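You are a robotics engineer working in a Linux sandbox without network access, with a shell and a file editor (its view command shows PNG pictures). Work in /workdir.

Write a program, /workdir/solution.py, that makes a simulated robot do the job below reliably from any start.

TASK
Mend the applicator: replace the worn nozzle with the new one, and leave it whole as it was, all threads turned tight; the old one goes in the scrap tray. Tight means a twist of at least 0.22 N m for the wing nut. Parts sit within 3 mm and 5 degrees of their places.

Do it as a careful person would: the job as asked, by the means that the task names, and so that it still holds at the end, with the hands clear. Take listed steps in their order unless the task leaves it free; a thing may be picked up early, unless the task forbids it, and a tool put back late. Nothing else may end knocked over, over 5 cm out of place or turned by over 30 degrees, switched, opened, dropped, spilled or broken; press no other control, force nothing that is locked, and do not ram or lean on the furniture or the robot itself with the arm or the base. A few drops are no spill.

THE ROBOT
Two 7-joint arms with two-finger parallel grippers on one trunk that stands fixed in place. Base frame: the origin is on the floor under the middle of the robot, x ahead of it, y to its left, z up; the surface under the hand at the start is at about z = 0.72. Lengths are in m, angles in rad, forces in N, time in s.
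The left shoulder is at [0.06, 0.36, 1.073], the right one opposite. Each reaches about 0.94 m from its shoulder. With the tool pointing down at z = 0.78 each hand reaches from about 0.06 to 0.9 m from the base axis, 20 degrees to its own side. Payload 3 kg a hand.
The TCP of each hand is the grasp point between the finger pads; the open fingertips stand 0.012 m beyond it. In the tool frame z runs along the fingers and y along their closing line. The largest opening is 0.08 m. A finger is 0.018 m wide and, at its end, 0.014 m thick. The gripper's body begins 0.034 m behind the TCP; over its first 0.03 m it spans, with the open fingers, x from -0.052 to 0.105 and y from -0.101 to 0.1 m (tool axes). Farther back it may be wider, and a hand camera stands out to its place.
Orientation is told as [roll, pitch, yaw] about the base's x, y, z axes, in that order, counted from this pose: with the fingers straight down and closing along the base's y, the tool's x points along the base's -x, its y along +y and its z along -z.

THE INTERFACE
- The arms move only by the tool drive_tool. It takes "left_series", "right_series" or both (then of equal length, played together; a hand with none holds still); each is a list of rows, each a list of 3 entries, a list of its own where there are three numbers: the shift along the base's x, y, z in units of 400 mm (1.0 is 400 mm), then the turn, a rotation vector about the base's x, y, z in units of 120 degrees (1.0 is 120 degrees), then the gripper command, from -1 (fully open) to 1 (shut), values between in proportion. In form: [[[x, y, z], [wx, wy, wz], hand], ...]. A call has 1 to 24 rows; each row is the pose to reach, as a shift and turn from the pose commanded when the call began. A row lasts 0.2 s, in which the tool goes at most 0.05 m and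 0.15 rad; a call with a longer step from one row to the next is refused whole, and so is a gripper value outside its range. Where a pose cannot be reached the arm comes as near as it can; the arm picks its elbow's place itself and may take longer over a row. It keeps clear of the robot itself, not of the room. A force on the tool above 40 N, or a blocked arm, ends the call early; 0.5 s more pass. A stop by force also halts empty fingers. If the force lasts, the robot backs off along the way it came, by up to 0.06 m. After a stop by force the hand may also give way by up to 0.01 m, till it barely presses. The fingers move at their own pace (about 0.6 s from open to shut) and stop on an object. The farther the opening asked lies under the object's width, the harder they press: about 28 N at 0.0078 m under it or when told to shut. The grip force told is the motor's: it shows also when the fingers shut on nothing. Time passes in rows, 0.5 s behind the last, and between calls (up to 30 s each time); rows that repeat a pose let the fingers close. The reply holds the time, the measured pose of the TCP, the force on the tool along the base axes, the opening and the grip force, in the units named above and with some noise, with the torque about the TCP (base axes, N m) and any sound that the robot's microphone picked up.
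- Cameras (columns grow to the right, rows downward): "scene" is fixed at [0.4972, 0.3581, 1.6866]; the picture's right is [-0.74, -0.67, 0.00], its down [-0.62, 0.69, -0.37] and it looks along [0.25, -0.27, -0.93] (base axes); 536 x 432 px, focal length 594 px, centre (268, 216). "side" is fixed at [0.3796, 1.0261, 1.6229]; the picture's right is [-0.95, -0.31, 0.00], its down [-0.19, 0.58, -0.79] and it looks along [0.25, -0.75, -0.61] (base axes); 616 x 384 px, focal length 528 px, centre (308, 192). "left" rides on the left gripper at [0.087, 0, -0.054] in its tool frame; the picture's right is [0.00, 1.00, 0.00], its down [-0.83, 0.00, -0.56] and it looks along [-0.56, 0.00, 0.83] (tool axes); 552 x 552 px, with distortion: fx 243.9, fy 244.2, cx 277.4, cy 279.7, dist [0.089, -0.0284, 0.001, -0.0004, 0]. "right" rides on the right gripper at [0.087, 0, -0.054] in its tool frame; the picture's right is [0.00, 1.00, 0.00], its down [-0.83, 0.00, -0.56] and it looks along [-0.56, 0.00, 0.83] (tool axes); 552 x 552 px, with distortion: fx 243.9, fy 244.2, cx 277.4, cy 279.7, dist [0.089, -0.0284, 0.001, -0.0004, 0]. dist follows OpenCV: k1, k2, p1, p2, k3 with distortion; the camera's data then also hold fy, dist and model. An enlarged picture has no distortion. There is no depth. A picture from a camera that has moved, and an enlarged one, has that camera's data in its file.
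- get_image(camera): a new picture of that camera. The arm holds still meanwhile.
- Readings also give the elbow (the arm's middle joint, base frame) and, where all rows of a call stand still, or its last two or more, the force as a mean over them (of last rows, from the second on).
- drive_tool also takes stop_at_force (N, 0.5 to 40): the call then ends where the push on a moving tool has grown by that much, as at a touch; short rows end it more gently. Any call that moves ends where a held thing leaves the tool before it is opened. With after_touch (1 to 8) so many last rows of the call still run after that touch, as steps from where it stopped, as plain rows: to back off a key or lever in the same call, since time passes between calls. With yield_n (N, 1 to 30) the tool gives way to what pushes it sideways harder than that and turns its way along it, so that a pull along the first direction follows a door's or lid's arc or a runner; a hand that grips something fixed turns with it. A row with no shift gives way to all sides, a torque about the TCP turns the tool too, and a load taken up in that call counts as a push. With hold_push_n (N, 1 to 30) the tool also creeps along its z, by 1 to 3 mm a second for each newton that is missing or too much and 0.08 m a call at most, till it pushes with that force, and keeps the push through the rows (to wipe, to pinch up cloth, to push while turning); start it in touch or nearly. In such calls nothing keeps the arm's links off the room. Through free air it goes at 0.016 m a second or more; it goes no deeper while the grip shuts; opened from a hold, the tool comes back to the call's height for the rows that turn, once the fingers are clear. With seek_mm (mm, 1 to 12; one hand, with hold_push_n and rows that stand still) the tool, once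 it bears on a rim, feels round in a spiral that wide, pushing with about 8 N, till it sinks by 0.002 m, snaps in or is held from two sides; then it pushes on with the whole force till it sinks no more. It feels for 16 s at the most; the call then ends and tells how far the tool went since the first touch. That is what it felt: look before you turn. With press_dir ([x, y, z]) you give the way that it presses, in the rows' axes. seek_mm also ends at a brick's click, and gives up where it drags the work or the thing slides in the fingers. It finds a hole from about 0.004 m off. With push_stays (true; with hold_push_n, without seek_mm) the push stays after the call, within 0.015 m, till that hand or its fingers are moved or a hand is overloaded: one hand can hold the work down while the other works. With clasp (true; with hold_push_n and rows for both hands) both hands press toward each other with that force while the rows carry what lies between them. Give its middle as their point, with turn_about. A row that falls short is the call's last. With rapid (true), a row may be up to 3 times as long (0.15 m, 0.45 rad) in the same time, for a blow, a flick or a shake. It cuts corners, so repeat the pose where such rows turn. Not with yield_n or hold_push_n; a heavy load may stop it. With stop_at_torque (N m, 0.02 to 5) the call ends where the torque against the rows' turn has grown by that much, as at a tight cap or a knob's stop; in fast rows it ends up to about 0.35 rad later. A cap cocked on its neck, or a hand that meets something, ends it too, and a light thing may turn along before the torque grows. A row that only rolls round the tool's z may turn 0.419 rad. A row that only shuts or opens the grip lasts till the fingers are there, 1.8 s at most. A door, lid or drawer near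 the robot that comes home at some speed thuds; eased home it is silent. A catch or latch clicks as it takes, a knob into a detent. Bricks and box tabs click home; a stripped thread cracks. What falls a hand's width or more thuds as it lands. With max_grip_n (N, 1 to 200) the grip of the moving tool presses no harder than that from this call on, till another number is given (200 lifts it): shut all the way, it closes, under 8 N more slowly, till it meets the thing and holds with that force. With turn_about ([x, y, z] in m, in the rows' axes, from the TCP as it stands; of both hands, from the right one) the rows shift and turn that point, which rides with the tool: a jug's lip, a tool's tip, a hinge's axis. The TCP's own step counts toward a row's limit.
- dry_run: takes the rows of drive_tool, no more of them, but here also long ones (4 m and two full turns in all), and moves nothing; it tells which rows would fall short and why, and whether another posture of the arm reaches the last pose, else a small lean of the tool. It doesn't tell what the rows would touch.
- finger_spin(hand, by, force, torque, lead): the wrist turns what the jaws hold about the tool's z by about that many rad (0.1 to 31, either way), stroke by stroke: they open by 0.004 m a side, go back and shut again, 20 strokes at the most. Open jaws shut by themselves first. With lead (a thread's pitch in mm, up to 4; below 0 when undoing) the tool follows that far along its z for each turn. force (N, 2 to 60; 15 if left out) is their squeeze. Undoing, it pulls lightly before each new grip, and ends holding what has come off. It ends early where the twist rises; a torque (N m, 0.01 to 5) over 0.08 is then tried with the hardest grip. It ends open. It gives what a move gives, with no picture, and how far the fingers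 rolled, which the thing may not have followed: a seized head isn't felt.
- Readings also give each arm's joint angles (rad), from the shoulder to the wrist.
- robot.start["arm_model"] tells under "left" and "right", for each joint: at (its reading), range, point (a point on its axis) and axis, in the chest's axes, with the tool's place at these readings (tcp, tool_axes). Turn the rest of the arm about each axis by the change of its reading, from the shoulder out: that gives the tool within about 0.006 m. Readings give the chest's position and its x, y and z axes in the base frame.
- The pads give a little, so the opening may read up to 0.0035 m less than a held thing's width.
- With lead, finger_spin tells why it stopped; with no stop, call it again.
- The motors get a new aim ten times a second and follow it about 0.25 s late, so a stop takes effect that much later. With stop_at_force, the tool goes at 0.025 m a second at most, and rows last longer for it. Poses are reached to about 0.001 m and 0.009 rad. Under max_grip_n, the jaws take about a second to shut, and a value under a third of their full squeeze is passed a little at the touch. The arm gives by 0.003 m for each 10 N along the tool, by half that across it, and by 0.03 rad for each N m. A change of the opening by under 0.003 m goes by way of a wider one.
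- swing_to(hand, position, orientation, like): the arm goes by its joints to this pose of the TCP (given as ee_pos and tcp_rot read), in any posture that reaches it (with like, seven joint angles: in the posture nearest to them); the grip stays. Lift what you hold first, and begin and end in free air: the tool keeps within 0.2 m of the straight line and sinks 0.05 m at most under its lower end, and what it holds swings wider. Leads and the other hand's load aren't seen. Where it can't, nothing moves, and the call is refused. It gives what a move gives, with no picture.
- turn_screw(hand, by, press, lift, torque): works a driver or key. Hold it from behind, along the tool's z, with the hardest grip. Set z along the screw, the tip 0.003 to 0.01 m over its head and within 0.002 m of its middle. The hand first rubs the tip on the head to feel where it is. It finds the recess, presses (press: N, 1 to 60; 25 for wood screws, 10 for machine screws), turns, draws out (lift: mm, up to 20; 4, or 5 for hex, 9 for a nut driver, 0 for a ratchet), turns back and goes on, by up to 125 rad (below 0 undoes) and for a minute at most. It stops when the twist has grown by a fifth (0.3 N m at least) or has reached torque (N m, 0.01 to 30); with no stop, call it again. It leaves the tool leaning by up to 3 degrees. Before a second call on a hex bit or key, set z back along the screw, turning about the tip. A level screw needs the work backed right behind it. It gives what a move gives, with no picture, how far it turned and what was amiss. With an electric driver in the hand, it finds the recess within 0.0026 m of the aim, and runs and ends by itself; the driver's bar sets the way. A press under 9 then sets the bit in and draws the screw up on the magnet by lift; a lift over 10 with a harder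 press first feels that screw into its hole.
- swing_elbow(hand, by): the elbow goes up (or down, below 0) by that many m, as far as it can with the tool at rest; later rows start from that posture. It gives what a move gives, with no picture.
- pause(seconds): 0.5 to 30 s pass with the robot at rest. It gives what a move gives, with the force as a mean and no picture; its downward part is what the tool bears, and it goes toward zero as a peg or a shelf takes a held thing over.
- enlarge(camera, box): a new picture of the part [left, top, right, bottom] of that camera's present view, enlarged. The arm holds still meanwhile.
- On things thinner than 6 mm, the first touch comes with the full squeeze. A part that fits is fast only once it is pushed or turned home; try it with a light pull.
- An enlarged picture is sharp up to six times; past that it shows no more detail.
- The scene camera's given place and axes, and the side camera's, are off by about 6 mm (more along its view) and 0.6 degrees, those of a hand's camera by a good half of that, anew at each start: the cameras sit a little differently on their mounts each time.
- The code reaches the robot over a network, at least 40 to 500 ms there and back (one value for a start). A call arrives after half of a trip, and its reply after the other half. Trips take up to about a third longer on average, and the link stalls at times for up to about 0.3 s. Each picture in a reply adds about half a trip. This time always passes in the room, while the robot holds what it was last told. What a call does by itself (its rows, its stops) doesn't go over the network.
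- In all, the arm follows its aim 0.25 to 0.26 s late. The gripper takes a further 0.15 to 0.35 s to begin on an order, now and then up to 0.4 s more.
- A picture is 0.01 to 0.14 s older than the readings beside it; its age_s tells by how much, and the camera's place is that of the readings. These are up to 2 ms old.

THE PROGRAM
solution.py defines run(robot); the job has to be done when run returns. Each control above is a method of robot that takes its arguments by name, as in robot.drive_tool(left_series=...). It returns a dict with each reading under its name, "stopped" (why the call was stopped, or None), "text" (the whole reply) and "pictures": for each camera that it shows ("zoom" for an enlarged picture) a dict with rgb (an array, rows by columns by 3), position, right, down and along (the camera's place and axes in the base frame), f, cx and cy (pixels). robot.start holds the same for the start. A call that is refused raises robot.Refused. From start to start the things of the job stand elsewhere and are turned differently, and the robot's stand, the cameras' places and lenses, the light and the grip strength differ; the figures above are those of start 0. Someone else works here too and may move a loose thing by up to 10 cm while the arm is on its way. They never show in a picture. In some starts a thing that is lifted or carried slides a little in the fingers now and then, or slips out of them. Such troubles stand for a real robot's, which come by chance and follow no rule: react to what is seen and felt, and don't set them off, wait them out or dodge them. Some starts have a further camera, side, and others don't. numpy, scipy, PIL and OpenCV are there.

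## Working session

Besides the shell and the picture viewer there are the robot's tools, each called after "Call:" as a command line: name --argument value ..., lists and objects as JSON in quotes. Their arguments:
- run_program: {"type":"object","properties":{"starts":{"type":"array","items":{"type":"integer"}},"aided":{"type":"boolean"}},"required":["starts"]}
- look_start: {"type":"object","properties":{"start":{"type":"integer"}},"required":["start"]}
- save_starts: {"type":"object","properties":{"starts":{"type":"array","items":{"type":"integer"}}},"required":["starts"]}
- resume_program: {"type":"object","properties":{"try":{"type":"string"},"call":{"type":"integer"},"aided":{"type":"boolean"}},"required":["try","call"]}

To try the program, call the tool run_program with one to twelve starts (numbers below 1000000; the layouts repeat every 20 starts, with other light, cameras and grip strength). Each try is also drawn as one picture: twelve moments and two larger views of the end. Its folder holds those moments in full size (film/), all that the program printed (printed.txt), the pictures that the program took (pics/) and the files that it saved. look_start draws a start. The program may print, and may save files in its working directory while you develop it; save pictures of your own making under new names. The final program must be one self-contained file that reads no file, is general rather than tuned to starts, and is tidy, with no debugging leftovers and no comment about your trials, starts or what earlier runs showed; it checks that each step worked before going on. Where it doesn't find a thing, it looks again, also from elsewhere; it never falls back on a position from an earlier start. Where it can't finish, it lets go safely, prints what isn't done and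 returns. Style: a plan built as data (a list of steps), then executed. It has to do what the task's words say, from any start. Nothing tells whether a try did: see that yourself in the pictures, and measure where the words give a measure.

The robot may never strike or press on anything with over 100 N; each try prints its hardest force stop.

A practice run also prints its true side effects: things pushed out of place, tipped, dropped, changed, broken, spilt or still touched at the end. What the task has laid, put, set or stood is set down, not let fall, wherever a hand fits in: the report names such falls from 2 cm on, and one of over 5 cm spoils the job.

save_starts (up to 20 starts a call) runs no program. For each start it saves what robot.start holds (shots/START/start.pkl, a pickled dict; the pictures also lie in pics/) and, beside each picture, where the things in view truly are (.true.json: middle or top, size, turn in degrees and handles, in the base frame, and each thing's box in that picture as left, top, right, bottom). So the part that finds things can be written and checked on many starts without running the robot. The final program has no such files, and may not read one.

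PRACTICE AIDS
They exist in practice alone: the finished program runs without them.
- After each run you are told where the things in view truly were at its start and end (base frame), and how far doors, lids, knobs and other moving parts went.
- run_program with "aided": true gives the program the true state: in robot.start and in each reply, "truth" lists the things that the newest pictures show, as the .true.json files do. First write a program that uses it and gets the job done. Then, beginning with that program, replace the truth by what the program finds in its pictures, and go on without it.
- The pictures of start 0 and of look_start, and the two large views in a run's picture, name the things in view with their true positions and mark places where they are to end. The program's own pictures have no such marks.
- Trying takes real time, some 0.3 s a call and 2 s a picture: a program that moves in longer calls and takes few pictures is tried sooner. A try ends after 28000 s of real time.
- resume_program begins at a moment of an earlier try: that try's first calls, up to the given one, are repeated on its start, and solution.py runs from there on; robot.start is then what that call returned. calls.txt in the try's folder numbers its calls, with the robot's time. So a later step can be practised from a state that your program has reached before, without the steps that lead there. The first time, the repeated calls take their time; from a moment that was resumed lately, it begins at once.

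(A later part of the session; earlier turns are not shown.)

```bash
cd /workdir && grep -v "drive\|check_hold\|picture$\|turn_nut" runs/013_start0/log.txt | cut -c1-180 | tail -n +8
```

```text
[26 40s] ===== unscrew the left nut
[29 57s] see_wings  left nut at [0.735  0.3063 0.8129] yaw 90.0 lean 0.0 | err [ 0.   0.3 -0. ] true yaw -90.0 tilt 0   
[71 172s] ===== put the left nut aside
[71 172s] take  left nut at [0.7348 0.3059 0.8376] yaw 92.7 lean 0.2 | err [-0.2  0.9 -0.4] true yaw 71.0 tilt 0  inhand [  0.   0. -19.] 
[73 177s] check_grip  left nut at [0.6097 0.3005 0.7579] yaw -21.0 lean 0.3 | err [ 0.7 -0.5 -0.1] true yaw -22.0 tilt 0  inhand [  0.   -0.  -18.8] 
[76 182s] release  left nut at [0.6107 0.3004 0.7331] yaw -0.2 lean 0.3 | err [-0.3  1.4  0.1] true yaw -1.0 tilt 0   
[78 184s] confirm True left nut at [0.6107 0.2997 0.733 ] yaw 0.3 lean 0.0 | err [-0.3  0.7 -0. ] true yaw -1.0 tilt 0 agree 0.81  
[78 184s] ===== unscrew the right nut
[80 189s] see_wings  right nut at [0.735  0.1943 0.8129] yaw 90.0 lean 0.0 | err [-0.   0.3 -0. ] true yaw -90.0 tilt 0   
[122 303s] ===== put the right nut aside
[122 303s] take  right nut at [0.7344 0.193  0.8388] yaw 83.5 lean 0.2 | err [-0.6 -0.  -1.2] true yaw 62.0 tilt 0  inhand [  0.   0. -19.] 
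[124 309s] check_grip  right nut at [6.704e-01 5.000e-04 7.592e-01] yaw -65.6 lean 0.3 | err [-0.6  0.5  0.2] true yaw -67.0 tilt 0  inhand [ -0.   -0.  -17.5] 
[127 315s] release  right nut at [ 6.704e-01 -4.000e-04  7.334e-01] yaw -45.2 lean 0.1 | err [ 0.4 -0.4  0.4] true yaw -46.0 tilt 0   
[129 316s] confirm True right nut at [6.704e-01 1.000e-04 7.330e-01] yaw -45.6 lean 0.0 | err [ 0.4  0.1 -0. ] true yaw -46.0 tilt 0 agree 0.84  
[129 316s] ===== put the clamp plate aside
[131 320s] confirm True clamp plate at [0.7353 0.2488 0.7942] yaw -90.0 lean 0.0 | err [ 0.3 -1.2  0.2] true yaw -90.0 tilt 0 agree 0.99  
[136 328s] take  clamp plate at [0.7345 0.2479 0.825 ] yaw -90.0 lean 0.0 | err [ 0.5 -1.1  0. ] true yaw -90.0 tilt 0  inhand [ -0.2  -0.  -14.3] 
[138 332s] check_grip  clamp plate at [ 0.6297 -0.099   0.7518] yaw 0.1 lean 0.9 | err [ 1.7 -0.   0.8] true yaw 0.0 tilt 0  inhand [ -0.1  -0.  -13. ] 
[141 338s] release  clamp plate at [ 0.6313 -0.1004  0.7277] yaw 0.1 lean 0.2 | err [1.3 0.6 1.7] true yaw 0.0 tilt 0   
[143 339s] confirm True clamp plate at [ 0.6305 -0.1001  0.7262] yaw 0.1 lean 0.0 | err [0.5 0.9 0.2] true yaw 0.0 tilt 0 agree 0.98  
[143 339s] ===== put the worn nozzle in the scrap tray
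[148 351s] take  worn nozzle at [0.7337 0.2508 0.8332] yaw -90.0 lean 0.0 | err [-0.3  0.8  0.2] true yaw -90.0 tilt 0  inhand [  0.1  -0.1 -33.3] 
[150 354s] confirm True scrap tray at [0.7682 0.0863 0.7352] yaw 142.9 lean 0.0 | err [0.2 0.3 0.2] true yaw 143.0 tilt 0 agree 0.98  
[151 356s] check_grip  worn nozzle at [0.769  0.0868 0.7796] yaw -60.1 lean 0.2 | err [-1.  -0.2  0.6] true yaw -60.0 tilt 0  inhand [  0.1  -0.1 -33.3] 
[154 361s] release  worn nozzle at [0.7683 0.0856 0.7548] yaw -60.1 lean 0.2 | err [-0.7 -0.4  0.8] true yaw -60.0 tilt 0   
[156 362s] confirm True worn nozzle at [0.77   0.0857 0.7547] yaw -60.9 lean 0.0 | err [ 1.  -0.3  0.7] true yaw -60.0 tilt 0 agree 0.90  
[156 362s] ===== fit the new nozzle
[158 366s] confirm True new nozzle at [0.6145 0.1422 0.7507] yaw -3.6 lean 0.0 | err [-0.5  0.2  0.7] true yaw -66.0 tilt 0 agree 0.97  
[163 374s] take  new nozzle at [0.6153 0.143  0.7808] yaw -3.6 lean 0.0 | err [-0.7 -0.  -0.2] true yaw -66.0 tilt 0  inhand [  0.4   0.1 -33.5] 
[165 377s] check_grip  new nozzle at [0.7377 0.249  0.8119] yaw -30.3 lean 15.3 | err [ 3.7 -4.  -8.1] true yaw -92.0 tilt 0  inhand [ -2.    0.1 -40.2] 
[168 382s] release  new nozzle at [0.7349 0.2499 0.8034] yaw -29.9 lean 0.1 | err [-1.1 -0.1  0.4] true yaw -93.0 tilt 0   
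[170 384s] confirm True new nozzle at [0.7348 0.2515 0.8037] yaw -29.1 lean 0.0 | err [-1.2  1.5  0.7] true yaw -93.0 tilt 0 agree 0.99  
[170 384s] ===== fit the clamp plate
[172 388s] confirm True clamp plate at [ 0.6303 -0.1     0.7262] yaw 0.1 lean 0.0 | err [0.3 1.  0.2] true yaw 0.0 tilt 0 agree 0.98  
[177 396s] take  clamp plate at [ 0.6314 -0.1011  0.7563] yaw 0.1 lean 0.0 | err [ 2.4 -0.1  0.3] true yaw 0.0 tilt 0  inhand [  1.8   0.  -15.3] 
[179 400s] check_grip  clamp plate at [0.7331 0.2507 0.8487] yaw -90.0 lean 0.9 | err [-0.9 -1.3  1.7] true yaw -90.0 tilt 0  inhand [  1.1   0.  -13.9] 
[183 413s] release  clamp plate at [0.7357 0.2475 0.7958] yaw -89.8 lean 0.3 | err [-0.3 -1.5  1.8] true yaw -90.0 tilt 0   
[185 414s] confirm True clamp plate at [0.7357 0.2487 0.7942] yaw -90.0 lean 0.0 | err [-0.3 -0.3  0.2] true yaw -90.0 tilt 0 agree 1.00  
[185 414s] ===== start the left nut on its stud
[187 419s] confirm True left nut at [0.6104 0.3    0.733 ] yaw -0.6 lean 0.0 | err [-0.6  1.  -0. ] true yaw -1.0 tilt 0 agree 0.81  
[192 427s] take  left nut at [0.6115 0.2997 0.7638] yaw -0.6 lean 0.0 | err [ 0.5 -0.3 -0.2] true yaw -1.0 tilt 0  inhand [  1.4   0.  -18.7] 
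[194 431s] check_grip  left nut at [0.7365 0.3066 0.8342] yaw 93.4 lean 0.3 | err [0.5 1.6 0.2] true yaw 91.0 tilt 0  inhand [  1.4   0.  -18.3] 
[197 436s] release  left nut at [0.735  0.3064 0.8207] yaw 91.4 lean 0.2 | err [0.  0.4 0.7] true yaw 88.0 tilt 0   
[205 453s] ===== run the left nut down
[225 523s] ===== start the right nut on its stud
[226 524s] take TROUBLE a move was stopped (stopped in row 2 (left hand): the force on the tool passed its limit at 40 N (the readings are from after the stop); the commanded pose 
[230 532s] confirm True right nut at [6.705e-01 2.000e-04 7.330e-01] yaw -46.2 lean 0.0 | err [ 0.5  0.2 -0. ] true yaw -46.0 tilt 0 agree 0.81  
[235 540s] take  right nut at [6.710e-01 5.000e-04 7.632e-01] yaw -46.2 lean 0.0 | err [0.  0.5 0.1] true yaw -46.0 tilt 0  inhand [ -0.2  -0.1 -18.6] 
[237 545s] check_grip  right nut at [0.7348 0.1937 0.8371] yaw 69.3 lean 0.1 | err [ 0.8 -0.3  1.1] true yaw 67.0 tilt 0  inhand [ -0.2  -0.1 -17.4] 
[240 550s] release  right nut at [0.7349 0.1934 0.8219] yaw 66.9 lean 0.1 | err [-0.1 -0.6  1.9] true yaw 64.0 tilt 0   
[248 567s] ===== run the right nut down
[268 637s] ===== tighten the right nut
[350 753s] ===== tighten the left nut
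[352 758s] see_wings  left nut at [0.735  0.3056 0.8136] yaw 82.5 lean 0.0 | err [ 0.  -0.4  0.6] true yaw 84.0 tilt 0   
[442 878s] ===== try the right nut again
[444 881s] see_wings  right nut at [0.7346 0.1942 0.8133] yaw -0.0 lean 0.0 | err [-0.4  0.2  0.3] true yaw 6.0 tilt 0   
[458 901s] ===== inspect the work
[464 913s] confirm True clamp plate at [0.7356 0.2498 0.7938] yaw -89.9 lean 0.4 | err [-0.4  0.8 -0.2] true yaw -90.0 tilt 0 agree 0.98  
[464 913s] confirm True new nozzle at [0.7348 0.2504 0.8032] yaw -29.1 lean 0.0 | err [-0.2  0.4  0.2] true yaw -95.0 tilt 0 agree 1.00  
[464 913s] see_wings  left nut at [0.7345 0.3059 0.8134] yaw 52.5 lean 0.0 | err [-0.5 -0.1  0.4] true yaw 52.0 tilt 0   
[464 913s] confirm True left nut at [0.7352 0.3068 0.8124] yaw 52.5 lean 0.0 | err [ 0.2  0.8 -0.6] true yaw 52.0 tilt 0 agree 0.93  
[464 913s] see_wings  right nut at [0.7346 0.1944 0.8132] yaw 7.5 lean 0.0 | err [-0.4  0.4  0.2] true yaw 5.0 tilt 0   
[464 913s] confirm True right nut at [0.7352 0.1936 0.8122] yaw 7.5 lean 0.0 | err [ 0.2 -0.4 -0.8] true yaw 5.0 tilt 0 agree 0.94  
[464 913s] ===== withdraw the hand
```

```bash
cd /workdir && wc -l src/*.py && cat src/a_head.py src/b_vision.py
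```

```text
  157 src/a_head.py
  243 src/b_vision.py
   98 src/c_bench.py
  124 src/d_arm.py
  270 src/e_job.py
  351 src/f_steps.py
   57 src/z_dev.py
 1300 total
"""Replace the worn nozzle of the mortar applicator and put the old one in the scrap tray.

The left hand does the work. Its camera is calibrated on the blue clamp plate; every part is
found by fitting its outline to the pictures, and every move is checked against a height map
of the bench. PLAN, at the end of the file, lists the steps.
"""
from dataclasses import dataclass
from typing import NamedTuple

import cv2
import numpy as np
from scipy import ndimage
from scipy.optimize import least_squares
from scipy.spatial.transform import Rotation

PI = np.pi
UP = np.array([0.0, 0.0, 1.0])
inv = np.linalg.inv


class Trouble(Exception):
    """A step could not be carried out."""


# ---------------------------------------------------------------- poses and shapes

def pose(at=(0, 0, 0), yaw=0.0, pitch=0.0, roll=0.0):
    """A 4x4 pose, turned about the base's x, y and z in that order."""
    frame = np.eye(4)
    frame[:3, :3] = Rotation.from_euler('xyz', [roll, pitch, yaw]).as_matrix()
    frame[:3, 3] = at
    return frame


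def nudge(change):
    """The pose for a shift (first three numbers) and a rotation vector (last three)."""
    frame = np.eye(4)
    frame[:3, :3] = cv2.Rodrigues(np.array(change[3:6], float))[0]
    frame[:3, 3] = change[:3]
    return frame


def shifted(frame, by):
    frame = frame.copy()
    frame[:3, 3] += by
    return frame


def carry(frame, points):
    return np.asarray(points) @ frame[:3, :3].T + frame[:3, 3]


def heading(frame):
    """The yaw of a frame, taken from its y axis (for the hand: the closing line)."""
    return float(np.arctan2(-frame[0, 1], frame[1, 1]))


def lean(frame):
    """The angle between a frame's z axis and the vertical."""
    return float(np.arccos(np.clip(frame[2, 2], -1, 1)))


def wrap(angle, period=2 * PI):
    return (angle + period / 2) % period - period / 2


def apart(a, b):
    """The level distance between two poses."""
    return float(np.linalg.norm(a[:2, 3] - b[:2, 3]))


def box(xs, ys, zs):
    return np.array([(x, y, z) for x in xs for y in ys for z in zs], float)


def turned(*profile, centre=(0.0, 0.0)):
    """The corners of a convex turned body given by (z, radius) pairs."""
    angles = np.linspace(0, 2 * PI, 28, endpoint=False)
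    return np.array([(centre[0] + r * np.cos(a), centre[1] + r * np.sin(a), z)
                     for z, r in profile for a in angles])


def rounded_box(half_x, half_y, radius, zs):
    return np.vstack([turned(*[(z, radius) for z in zs], centre=(sx * (half_x - radius), sy * (half_y - radius)))
                      for sx in (-1, 1) for sy in (-1, 1)])


# ---------------------------------------------------------------- the parts

# A shape is a list of convex pieces. Its frame stands on the middle of its underside, with x
# along the plate's length or the nut's wings. The applicator's frame is that of the seated plate.
PLATE = [box((-0.072, 0.072), (-0.026, 0.026), (0, 0.012))]
NOZZLE = [turned((0, 0.013), (0.0095, 0.013)),
          turned((0.0095, 0.025), (0.0155, 0.025)),
          turned((0.0155, 0.016), (0.042, 0.016), (0.061, 0.0104))]
NUT = [turned((0, 0.009), (0.0235, 0.009)),
       box((-0.0185, 0.0185), (-0.0037, 0.0037), (0.010, 0.0255))]
TRAY = [rounded_box(0.060, 0.065, 0.008, (0, 0.030))]
TRAY_WALLS = ([box((side * 0.057, side * 0.060), (-0.065, 0.065), (0, 0.030)) for side in (-1, 1)]
              + [box((-0.060, 0.060), (side * 0.062, side * 0.065), (0, 0.030)) for side in (-1, 1)])

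BENCH_ABOUT = 0.72      # height of the bench, until it has been measured
PLATE_SEAT = 0.068      # the seated plate's underside above the bench
NOZZLE_SEAT = -0.015    # the following heights count from there
BODY_TOP = -0.006
NUT_SEAT = 0.012
STUD_TOP = 0.026
STUD_SPAN = 0.056       # from the middle to each stud
TRAY_FLOOR = 0.004      # above the bench
THREAD_LEAD = 0.00125 / (2 * PI)    # a nut's rise for each radian

BODY = [box((-0.072, 0.072), (-0.032, 0.032), (-0.018, BODY_TOP)),
        box((-0.055, 0.055), (-0.045, 0.045), (-PLATE_SEAT, -0.058)),
        turned((-PLATE_SEAT, 0.028), (-0.018, 0.028)),
        box((-0.018, 0.018), (0, 0.068), (-0.056, -0.020))]
STUDS = [turned((BODY_TOP, 0.004), (STUD_TOP, 0.004), centre=(side * STUD_SPAN, 0)) for side in (-1, 1)]


@dataclass(frozen=True, eq=False)
class Kind:
    """How a kind of part looks, lies and is held."""
    shape: list
    colour: str
    rests: tuple = (0.0,)       # pitches at which it can lie on the bench
    period: float = PI          # the turn about its axis after which it looks the same
    grip_height: float = 0.0    # the TCP above its underside
    width: float = 0.0          # between the pads
    grip_pitches: tuple = (0.0,)
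    slips: tuple = ()           # the ways of sliding between the pads that its picture tells

    @property
    def middle(self):
        return np.vstack(self.shape)[:, 2].max() / 2 * UP

    @property
    def spins(self):
        """The turns about its axis that make no difference."""
        return np.arange(0, 2 * PI - 1e-6, self.period)


@dataclass(eq=False)
class Part:
    name: str
    kind: Kind
    frame: np.ndarray = None


# Which of the shifts (0 to 2) and turns (3 to 5) a fit may change.
LEVEL, SHIFTS, FREE = (0, 1, 5), (0, 1, 2), (0, 1, 2, 3, 4, 5)
ALONG_PADS, IN_PADS, ON_AXIS = (0,), (0, 2, 4), (2, 5)

NOZZLE_PITCHES = tuple(np.radians(np.arange(-60, 61, 7.5)))
CLAMP_PLATE = Kind(PLATE, 'blue', grip_height=0.015, width=0.052, slips=IN_PADS)
WING_NUT = Kind(NUT, 'black', grip_height=0.019, width=0.017, slips=ON_AXIS)
NEW_NOZZLE = Kind(NOZZLE, 'orange', (0.0, 1.876), PI / 12, 0.034, 0.0315, NOZZLE_PITCHES, IN_PADS)
WORN_NOZZLE = Kind(NOZZLE, 'grey', (0.0, 1.876), PI / 12, 0.034, 0.0315, NOZZLE_PITCHES)
SCRAP_TRAY = Kind(TRAY, 'red')


# ---------------------------------------------------------------- pictures

# Each rule is above zero on pixels of its colour; the picture is scaled to a mean tone of 150.
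COLOURS = {
    'blue': lambda r, g, b: b - 1.55 * r - 8,
    'orange': lambda r, g, b: np.minimum(np.minimum(0.40 * r - b, 0.66 * r - g) - 3, g - b - 0.13 * r),
    'red': lambda r, g, b: np.minimum(0.60 * r - g - 2, 0.13 * r - g + b + 1),
    'black': lambda r, g, b: 62 - np.maximum(np.maximum(r, g), b),
    'grey': lambda r, g, b: np.minimum(np.minimum(b - 0.74 * r, 1.03 * r - b), 135 - r),
}


def finger_pieces(opening):
    """The two fingers in the hand's frame (origin at the TCP, z back toward the wrist)."""
    gap = opening / 2
    finger = np.vstack([box((-0.009, 0.009), (gap, gap + 0.014), (-0.012, 0.009)),
                        box((-0.011, 0.011), (gap + 0.004, gap + 0.026), (0.036,))])
    return [finger, finger * [1, -1, 1]]


def camera_frame(picture):
    """The pose that a picture gives for its camera."""
    axes = np.column_stack([picture[name] for name in ('right', 'down', 'along')])
    frame = pose(picture['position'])
    frame[:3, :3] = Rotation.from_matrix(axes).as_matrix()
    return frame


def widened(mask, pixels):
    return cv2.dilate(mask.astype(np.uint8), cv2.getStructuringElement(cv2.MORPH_ELLIPSE, (2 * pixels + 1,) * 2)) > 0


def borders(mask):
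    return cv2.findContours(mask.astype(np.uint8), cv2.RETR_EXTERNAL, cv2.CHAIN_APPROX_NONE)[0]


def filled(mask):
    return cv2.drawContours(np.zeros(mask.shape, np.uint8), borders(mask), -1, 1, cv2.FILLED) > 0


class View:
    """One picture of the hand camera, and what can be measured in it."""

    def __init__(self, picture, mount, correction, opening):
        self.sharp = picture['rgb'].astype(np.float32)
        self.sharp *= 150 / np.percentile(self.sharp[::4, ::4].max(2), 60)
        self.rgb = cv2.GaussianBlur(self.sharp, (0, 0), 0.8)
        self.size = self.rgb.shape[:2]
        self.focal = np.array([picture['f'], picture.get('fy', picture['f'])])
        self.centre = np.array([picture['cx'], picture['cy']]) - 0.5
        self.dist = np.array(picture.get('dist', np.zeros(5)), float)
        self.told = camera_frame(picture)
        self.hand, self.opening = self.told @ inv(mount), opening
        self.masks = {}
        self.correct(correction)

    def correct(self, correction):
        """Apply the camera's correction and mark the pixels that the hand itself hides."""
        self.camera = self.told @ correction
        self.blind = np.ones(self.size, bool)
        self.blind[3:-3, 3:-3] = False
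        self.blind |= self.draw(finger_pieces(self.opening), self.hand, grow=4)
        self.blind[int(self.project(carry(self.hand, [(-0.017, 0, 0.033)]))[0, 1]):] = True

    def project(self, points):
        local = (np.asarray(points) - self.camera[:3, 3]) @ self.camera[:3, :3]
        x, y = (local[:, :2] / np.maximum(local[:, 2:], 1e-3)).T
        k1, k2, p1, p2, k3 = self.dist
        r2 = np.minimum(x * x + y * y, 2.8)
        radial = 1 + r2 * (k1 + r2 * (k2 + r2 * k3))
        bent = np.column_stack([x * radial + 2 * p1 * x * y + p2 * (r2 + 2 * x * x),
                                y * radial + p1 * (r2 + 2 * y * y) + 2 * p2 * x * y])
        return np.clip(bent * self.focal + self.centre, -5000, 5000)

    def straighten(self, pixels):
        """Pixels as points on the ideal image plane at distance 1."""
        matrix = np.array([[self.focal[0], 0, self.centre[0]], [0, self.focal[1], self.centre[1]], [0, 0, 1]])
        return cv2.undistortPoints(np.array(pixels, float).reshape(-1, 1, 2), matrix, self.dist).reshape(-1, 2)

    def on_level(self, pixel, z):
        """Where the ray through a pixel meets the level z."""
        ray = self.camera[:3, :3] @ np.append(self.straighten([pixel])[0], 1)
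        return self.camera[:3, 3] + ray * (z - self.camera[2, 3]) / min(ray[2], -0.05)

    def draw(self, shape, frame, grow=0):
        """The pixels that a shape covers, with a rim of so many more."""
        canvas = np.zeros(self.size, np.uint8)
        for piece in shape:
            hull = cv2.convexHull(np.round(self.project(carry(frame, piece)) * 16).astype(np.int32))
            cv2.fillConvexPoly(canvas, hull, 1, shift=4)
            if grow:
                cv2.polylines(canvas, [hull], True, 1, thickness=2 * grow, shift=4)
        return canvas > 0

    def at(self, mask, points):
        """A mask's values where these points show; false outside the picture."""
        cols, rows = np.round(self.project(points)).astype(int).T
        return mask[np.clip(rows, 0, self.size[0] - 1), np.clip(cols, 0, self.size[1] - 1)] & self.shows(rows, cols)

    def shows(self, rows, cols):
        return (rows >= 0) & (rows < self.size[0]) & (cols >= 0) & (cols < self.size[1])

    def mask(self, colour):
        """The pixels of a colour, without specks."""
        if colour not in self.masks:
            found = (COLOURS[colour](*np.moveaxis(self.rgb, 2, 0)) > 0).astype(np.uint8)
            found = cv2.morphologyEx(found, cv2.MORPH_CLOSE, np.ones((3, 3)))
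            self.masks[colour] = cv2.morphologyEx(found, cv2.MORPH_OPEN, np.ones((3, 3))) > 0
        return self.masks[colour] & ~self.blind

    def edge(self, kind, frame, reach, most=240):
        """Straightened points on the border of a part's colour near its outline, finer than a pixel."""
        near = self.draw(kind.shape, frame, grow=reach)
        contours = [c[:, 0] for c in borders(self.mask(kind.colour) & near) if len(c) >= 12]
        if not contours:
            return np.zeros((0, 2))
        points = np.vstack(contours)
        along = np.vstack([np.roll(c, -3, axis=0) - np.roll(c, 3, axis=0) for c in contours])
        keep = np.flatnonzero(~widened(self.blind | ~near, 2)[points[:, 1], points[:, 0]] & along.any(1))
        if len(keep) < 8:
            return np.zeros((0, 2))
        keep = keep[::1 + len(keep) // most]
        outward = along[keep, ::-1] * [-1, 1] / np.linalg.norm(along[keep], axis=1, keepdims=True)
        points = points[keep] + 0.5 * outward
        steps = np.linspace(-2.5, 2.5, 11)
        for _ in range(2):
            across = (points[:, None] + steps[:, None] * outward[:, None]).astype(np.float32)
            profile = cv2.remap(self.sharp, across[..., 0], across[..., 1], cv2.INTER_LINEAR)
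            contrast = profile[:, :1] - profile[:, -1:]
            share = ((profile - profile[:, -1:]) * contrast).sum(2) / ((contrast ** 2).sum(2) + 1)
            width = (share[:, 1:] + share[:, :-1]).sum(1) / 2 * (steps[1] - steps[0])
            points += np.clip(steps[0] + width, -1.2, 1.2)[:, None] * outward
        return self.straighten(points)

    def gaps(self, edge, shape, frame, camera=None):
        """How far, in pixels, straightened edge points lie outside a shape's outline."""
        camera = self.camera if camera is None else camera
        least = np.full(len(edge), np.inf)
        for piece in shape:
            local = (carry(frame, piece) - camera[:3, 3]) @ camera[:3, :3]
            flat = local[:, :2] / np.maximum(local[:, 2:], 5e-3)
            hull = flat[cv2.convexHull(flat.astype(np.float32), returnPoints=False)[:, 0]]
            sides = np.roll(hull, -1, axis=0) - hull
            normals = sides[:, ::-1] * [1, -1] / (np.linalg.norm(sides, axis=1, keepdims=True) + 1e-12)
            least = np.minimum(least, (edge @ normals.T - (hull * normals).sum(1)).max(1))
        return least * self.focal[0]


# ---------------------------------------------------------------- finding parts

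TYPICAL_CHANGE = np.array([0.001] * 3 + [0.03] * 3)


def fit(kind, frame, views, axes=LEVEL, yaw=0.0):
    """Move a pose along the given axes (level ones, turned by yaw) until its outline fits the views."""
    axes = list(axes)
    for reach, tolerance in ((16, 4.0), (7, 0.8)):
        edges = [view.edge(kind, frame, reach) for view in views]
        about = pose(carry(frame, kind.middle), yaw)
        local = inv(about) @ frame

        def moved(steps):
            change = np.zeros(6)
            change[axes] = steps * TYPICAL_CHANGE[axes]
            return about @ nudge(change) @ local

        def misfit(steps):
            return np.concatenate([view.gaps(edge, kind.shape, moved(steps)) for view, edge in zip(views, edges)]
                                  + [0.3 * steps])

        frame = moved(least_squares(misfit, np.zeros(len(axes)), loss='cauchy', f_scale=tolerance, max_nfev=15).x)
    return frame


def agreement(kind, frame, views, hidden):
    """The overlap (0 to 1) of a pose's outline with the part's colour, where nothing else hides it."""
    both = either = whole = 0
    for view, covered in zip(views, hidden):
        drawn = view.draw(kind.shape, frame) & ~view.blind
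        near = view.draw(kind.shape, frame, grow=3 + int(0.2 * np.sqrt(drawn.sum())))
        seen = filled(view.mask(kind.colour) & near) & ~view.blind
        both += np.count_nonzero(drawn & seen)
        either += np.count_nonzero(drawn & ~covered | seen)
        whole += np.count_nonzero(drawn)
    return both / max(either, 0.4 * whole, 100)


def resting(kind, pitch, yaw, xy, level):
    """The pose of a part that lies on a level with its middle above xy."""
    frame = pose(yaw=yaw, pitch=pitch)
    lowest = carry(frame, np.vstack(kind.shape))[:, 2].min()
    frame[:3, 3] = np.append(xy - carry(frame, kind.middle)[:2], level - lowest)
    return frame


def guesses(kind, views, levels):
    """For each patch of the part's colour and about its size, the pose that covers it best."""
    for view in views:
        _, labels, stats, centres = cv2.connectedComponentsWithStats(filled(view.mask(kind.colour)).astype(np.uint8))
        for label in 1 + np.flatnonzero(stats[1:, cv2.CC_STAT_AREA] > 80):
            patch = labels == label
            for level in levels:
                for pitch in kind.rests:
                    height = carry(resting(kind, pitch, 0.0, np.zeros(2), level), kind.middle)[2]
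                    xy = view.on_level(centres[label], height)[:2]
                    area = view.draw(kind.shape, resting(kind, pitch, 0.0, xy, level)).sum()
                    if not Bench.covers(xy) or not 0.3 * area < stats[label, cv2.CC_STAT_AREA] < 2.5 * area:
                        continue
                    frames = [resting(kind, pitch, yaw, xy, level)
                              for yaw in np.arange(0, 2 * PI if pitch else kind.period, PI / 8)]
                    drawn = [view.draw(kind.shape, frame) for frame in frames]
                    yield frames[int(np.argmax([(d & patch).sum() / (d | patch).sum() for d in drawn]))]


def locate(kind, views, hidden, levels, taken=()):
    """The pose that agrees best with all views, away from the taken places, and how well it agrees."""
    frames = [frame for frame in guesses(kind, views, levels) if all(apart(frame, other) > 0.015 for other in taken)]
    frames.sort(key=lambda frame: -agreement(kind, frame, views, hidden))
    frames = [fit(kind, frame, views) for frame in frames[:6]]
    scores = [agreement(kind, frame, views, hidden) for frame in frames]
    return (frames[int(np.argmax(scores))], max(scores)) if frames else (None, 0.0)


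def calibrate(views, plate):
    """The plate's pose at its known height, and the camera's correction, from views all round it."""
    edges = [view.edge(CLAMP_PLATE, plate, 14, most=400) for view in views]
    scale = np.array([0.001, 0.001, 0.01] + [0.001] * 3 + [0.004] * 3)

    def poses(steps):
        x, y, yaw, *correction = steps * scale
        return plate @ pose((x, y, 0), yaw), nudge(correction)

    def misfit(steps):
        frame, correction = poses(steps)
        return np.concatenate([view.gaps(edge, PLATE, frame, view.told @ correction)
                               for view, edge in zip(views, edges)] + [0.3 * steps[3:]])

    steps = np.zeros(9)
    for tolerance in (4.0, 1.0, 0.4):
        steps = least_squares(misfit, steps, loss='cauchy', f_scale=tolerance, max_nfev=30).x
    return poses(steps)
```

```bash
cd /workdir && cat src/c_bench.py src/d_arm.py
```

```text
# ---------------------------------------------------------------- the height map

def surface_points(xs, ys, z, spacing=0.008):
    """Points spread over a level rectangle."""
    return box(*[np.linspace(low, high, 2 + int((high - low) / spacing)) for low, high in (xs, ys)], (z,))


HAND_BODY = np.vstack([surface_points((-0.032, 0.032), (-0.102, 0.102), 0.034),
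                       surface_points((-0.108, 0.053), (-0.025, 0.025), 0.036),
                       surface_points((-0.125, 0.065), (-0.030, 0.030), 0.075, 0.02),
                       turned((0.10, 0.06), (0.15, 0.06), (0.20, 0.07))])


def hand_points(opening):
    """Points on the hand's underside, in its own frame."""
    gap = opening / 2
    finger = np.vstack([surface_points((-0.009, 0.009), (gap, gap + 0.014), -0.012),
                        surface_points((-0.010, 0.010), (gap, gap + 0.020), 0.009),
                        surface_points((-0.011, 0.011), (gap, gap + 0.026), 0.022)])
    return np.vstack([HAND_BODY, finger, finger * [1, -1, 1]])


def shape_points(shape):
    """Points on a shape's corners and all over the underside of its boxes."""
    boxes = [piece for piece in shape if len(piece) == 8]
    return np.vstack(list(shape) + [surface_points(*zip(b.min(0)[:2], b.max(0)[:2]), b[:, 2].min()) for b in boxes])


def wood_masks(views):
    """In each view, the pixels that have the tint of the bench top."""
    tints = [np.log((view.rgb[..., ::2] + 4) / (view.rgb[..., 1:2] + 4)) for view in views]
    samples = np.vstack([tint[~view.blind][::20] for view, tint in zip(views, tints)])
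    wood = np.median(samples[(samples[:, 0] - samples[:, 1] > 0.3) & (samples[:, 0] < 0.45)], axis=0)
    masks = []
    for view, tint in zip(views, tints):
        red, blue = np.moveaxis(tint - wood, 2, 0)
        other = (np.abs(red + 0.3 * blue) > 0.08) | (blue > 0.10) | (blue < -0.22) | (view.rgb[..., 0] < 70)
        other = cv2.medianBlur(other.astype(np.uint8), 3) | view.blind
        masks.append(widened(~widened(other, 5), 4))
    return masks


class Bench:
    """Where the bench is bare, and how tall the things on it are at most."""
    CELL = 0.005
    CORNER = np.array([0.35, -0.50])
    CELLS = (150, 260)
    WALL, SLOPE = 0.04, 1.8     # above a wall of this height, unknown things rise at this slope at most

    def __init__(self, views, level, solids):
        """Carve away the space through which the bench top shows; leave out the known solids."""
        self.level = level
        self.spots = self.CORNER + self.CELL * np.moveaxis(np.indices(self.CELLS), 0, 2)
        wood = wood_masks(views)
        tall, footing = np.zeros(self.CELLS), None
        for height in np.arange(0.002, 0.2, 0.008):
            asked = (tall > height - 0.004) | (height < self.WALL)
            points = np.column_stack([self.spots[asked], np.full(asked.sum(), level + height)])
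            asked[asked] = ~np.any([view.at(mask, points) for view, mask in zip(views, wood)], axis=0)
            tall[asked] = height + 0.008
            footing = asked if footing is None else footing
        pieces, _ = ndimage.label(ndimage.binary_opening(~footing, iterations=2))
        top = pieces == 1 + np.argmax(np.bincount(pieces.ravel())[1:])
        known = widened(self.painted(np.zeros(self.CELLS), solids) > 0, 3)
        inward = self.CELL * ndimage.distance_transform_edt(ndimage.binary_closing(footing & ~known, iterations=2))
        tall = np.where(known, 0, np.minimum(tall, self.WALL + self.SLOPE * inward))
        self.off = ~np.maximum.accumulate(top, axis=0)
        self.ground = level + np.where(self.off, 0.02, tall)

    @classmethod
    def covers(cls, xy):
        return bool(np.all((xy > cls.CORNER) & (xy < cls.CORNER + cls.CELL * np.array(cls.CELLS))))

    def painted(self, heights, solids):
        """A height map with these (shape, frame) pairs standing on it."""
        for shape, frame in solids:
            for piece in shape:
                points = carry(frame, piece)
                cells = np.round((points[:, 1::-1] - self.CORNER[::-1]) / self.CELL * 16).astype(np.int32)
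                cover = cv2.fillConvexPoly(np.zeros(self.CELLS, np.uint8), cv2.convexHull(cells), 1, shift=4)
                heights = np.where(cover, np.maximum(heights, points[:, 2].max()), heights)
        return heights

    def padded(self, solids, pad):
        """The heights with the solids, and everything wider by pad."""
        size = 2 * round(pad / self.CELL) + 1
        return cv2.dilate(self.painted(self.ground, solids), cv2.getStructuringElement(cv2.MORPH_ELLIPSE, (size, size)))

    def lookup(self, grid, points):
        cells = np.clip(np.round((points[..., :2] - self.CORNER) / self.CELL).astype(int), 0, np.array(self.CELLS) - 1)
        return grid[cells[..., 0], cells[..., 1]]

    def room(self, heights, frames, points):
        """For each frame, the least height of its points above the map."""
        placed = points @ frames[:, :3, :3].transpose(0, 2, 1) + frames[:, None, :3, 3]
        return (placed[..., 2] - self.lookup(heights, placed)).min(1)


# ---------------------------------------------------------------- an arm

class Aim(NamedTuple):
    """A pose of the hand with its opening. The yaw is not wrapped: the wrist cannot go right round."""
    x: float
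    y: float
    z: float
    yaw: float = 0.0
    pitch: float = 0.0
    roll: float = 0.0
    opening: float = 0.08

    @property
    def frame(self):
        return pose(self[:3], self.yaw, self.pitch, self.roll)

    def but(self, **changes):
        return self._replace(**changes)

    def raised(self, by):
        return self._replace(z=self.z + by)


class Arm:
    """Moves one hand to absolute aims and keeps track of the pose last commanded."""
    ROWS = 24
    GIVE = np.array([0.00015, 0.00015, 0.0003])     # m for each N
    WRIST_MIDDLE, WRIST_PLAY = -0.785, 2.5          # the hand's yaw, counted from the arm's bearing
    REACH = 0.719                                   # from the shoulder to the wrist

    def __init__(self, robot, side):
        self.robot, self.side = robot, side
        start = robot.start
        self.shoulder = np.add(start['chest position'], start['arm_model'][side]['point'][1])
        self.aim = Aim(0, 0, 0)
        self.read(start)
        self.aim = self.at

    def read(self, reply):
        def reading(name):
            return reply[f'{self.side}_{name}']
        roll, pitch, yaw = reading('tcp_rot')
        yaw = self.aim.yaw + wrap(yaw - self.aim.yaw)
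        self.at = Aim(*reading('ee_pos'), yaw, pitch, roll, reading('grip_width'))
        self.force = np.array(reading('wrist_force'))
        self.twist = reading('wrist_torque')[2]
        self.stopped = reply['stopped']

    def bearing(self, at):
        """The direction of a place from the shoulder."""
        return np.arctan2(at[..., 1] - self.shoulder[1], at[..., 0] - self.shoulder[0])

    def aim_for(self, frame, opening):
        roll, pitch, yaw = Rotation.from_matrix(frame[:3, :3]).as_euler('xyz')
        middle = self.bearing(frame[:3, 3]) + self.WRIST_MIDDLE
        return Aim(*frame[:3, 3], middle + wrap(yaw - middle), pitch, roll, opening)

    def spare_reach(self, frames):
        """How much nearer than its full stretch the arm holds each of these hand poses."""
        axes = frames[:, :3, 2]
        back = self.shoulder - frames[:, :3, 3] - 0.207 * axes
        along = (back * axes).sum(1)
        return self.REACH - np.hypot(along, np.linalg.norm(back - along[:, None] * axes, axis=1) - 0.088)

    def strain(self, frames):
        """How awkward these hand poses are for the arm; from about 10 on they are out of its range."""
        spare = self.spare_reach(frames)
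        yaw = np.arctan2(-frames[:, 0, 1], frames[:, 1, 1]) - self.bearing(frames[:, :3, 3])
        return (np.interp(spare, [-0.1, 0.004, 0.010, 0.030], [100, 10, 0.5, 0])
                + 20 * (np.abs(wrap(yaw - self.WRIST_MIDDLE)) > self.WRIST_PLAY) + 0.05 * np.abs(wrap(yaw))
                + np.interp(np.arccos(np.clip(frames[:, 2, 2], -1, 1)), [0, 1.0, 1.2, PI], [0, 1, 20, 100])
                + 20 * np.abs(frames[:, 2, 1]))

    def move(self, *aims, step=0.04, turn=0.14, hold=0, **guards):
        """Go straight from aim to aim. Returns whether one of the given guards ended the move."""
        path = [np.array(self.aim)]
        for aim in aims:
            start, change = path[-1], np.array(aim) - path[-1]
            count = max(np.linalg.norm(change[:3]) / step, np.abs(change[3:6]).sum() / turn, 1)
            path += [start + change * share for share in np.linspace(0, 1, int(np.ceil(count)) + 1)[1:]]
        path = path[1:] + [path[-1]] * hold
        for rows in np.array_split(np.array(path), np.ceil(len(path) / self.ROWS)):
            self.drive([Aim(*row) for row in rows], guards)
            if self.stopped and not guards:
                raise Trouble(f'a move was stopped ({self.stopped})')
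            if self.stopped:
                return True
        return False

    def drive(self, aims, guards):
        """One call of drive_tool."""
        origin, spin, rows = self.aim, np.zeros(3), []
        for aim in aims:
            turn = Rotation.from_matrix(aim.frame[:3, :3] @ origin.frame[:3, :3].T).as_rotvec()
            other_way = turn * (1 - 2 * PI / max(np.linalg.norm(turn), 1e-9))
            spin = min(turn, other_way, key=lambda way: np.linalg.norm(way - spin))
            rows.append([(np.subtract(aim[:3], origin[:3]) / 0.4).tolist(), (spin / np.radians(120)).tolist(),
                         float(np.clip(1 - aim.opening / 0.04, -1, 1))])
        self.aim = aims[-1]
        try:
            self.read(self.robot.drive_tool(**{f'{self.side}_series': rows}, **guards))
        except self.robot.Refused as reason:
            self.aim = origin
            raise Trouble(f'a move was refused ({reason})')
        aim, felt = np.array(self.aim), np.array(self.at.but(opening=self.aim.opening))
        felt[:3] -= self.GIVE * self.force
        if 'seek_mm' in guards:
            aim[:3] = felt[:3]
        elif self.stopped:
            aim = np.where(np.abs(aim - felt) > 0.0015, felt, aim)
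        elif np.linalg.norm(felt[:3] - aim[:3]) > 0.006:
            aim, self.stopped = felt, 'the hand fell short of its aim'
        elif np.linalg.norm(self.force) < 3 and abs(self.twist) < 0.15:
            aim += 0.25 * (felt - aim)
        self.aim = Aim(*aim)

    def set_opening(self, opening):
        self.move(self.aim.but(opening=opening))

    def lower(self, z, step=0.002):
        """Go down to z, or till something is touched. Returns whether it was."""
        return self.move(self.aim.but(z=z), step=step, stop_at_force=4)
```

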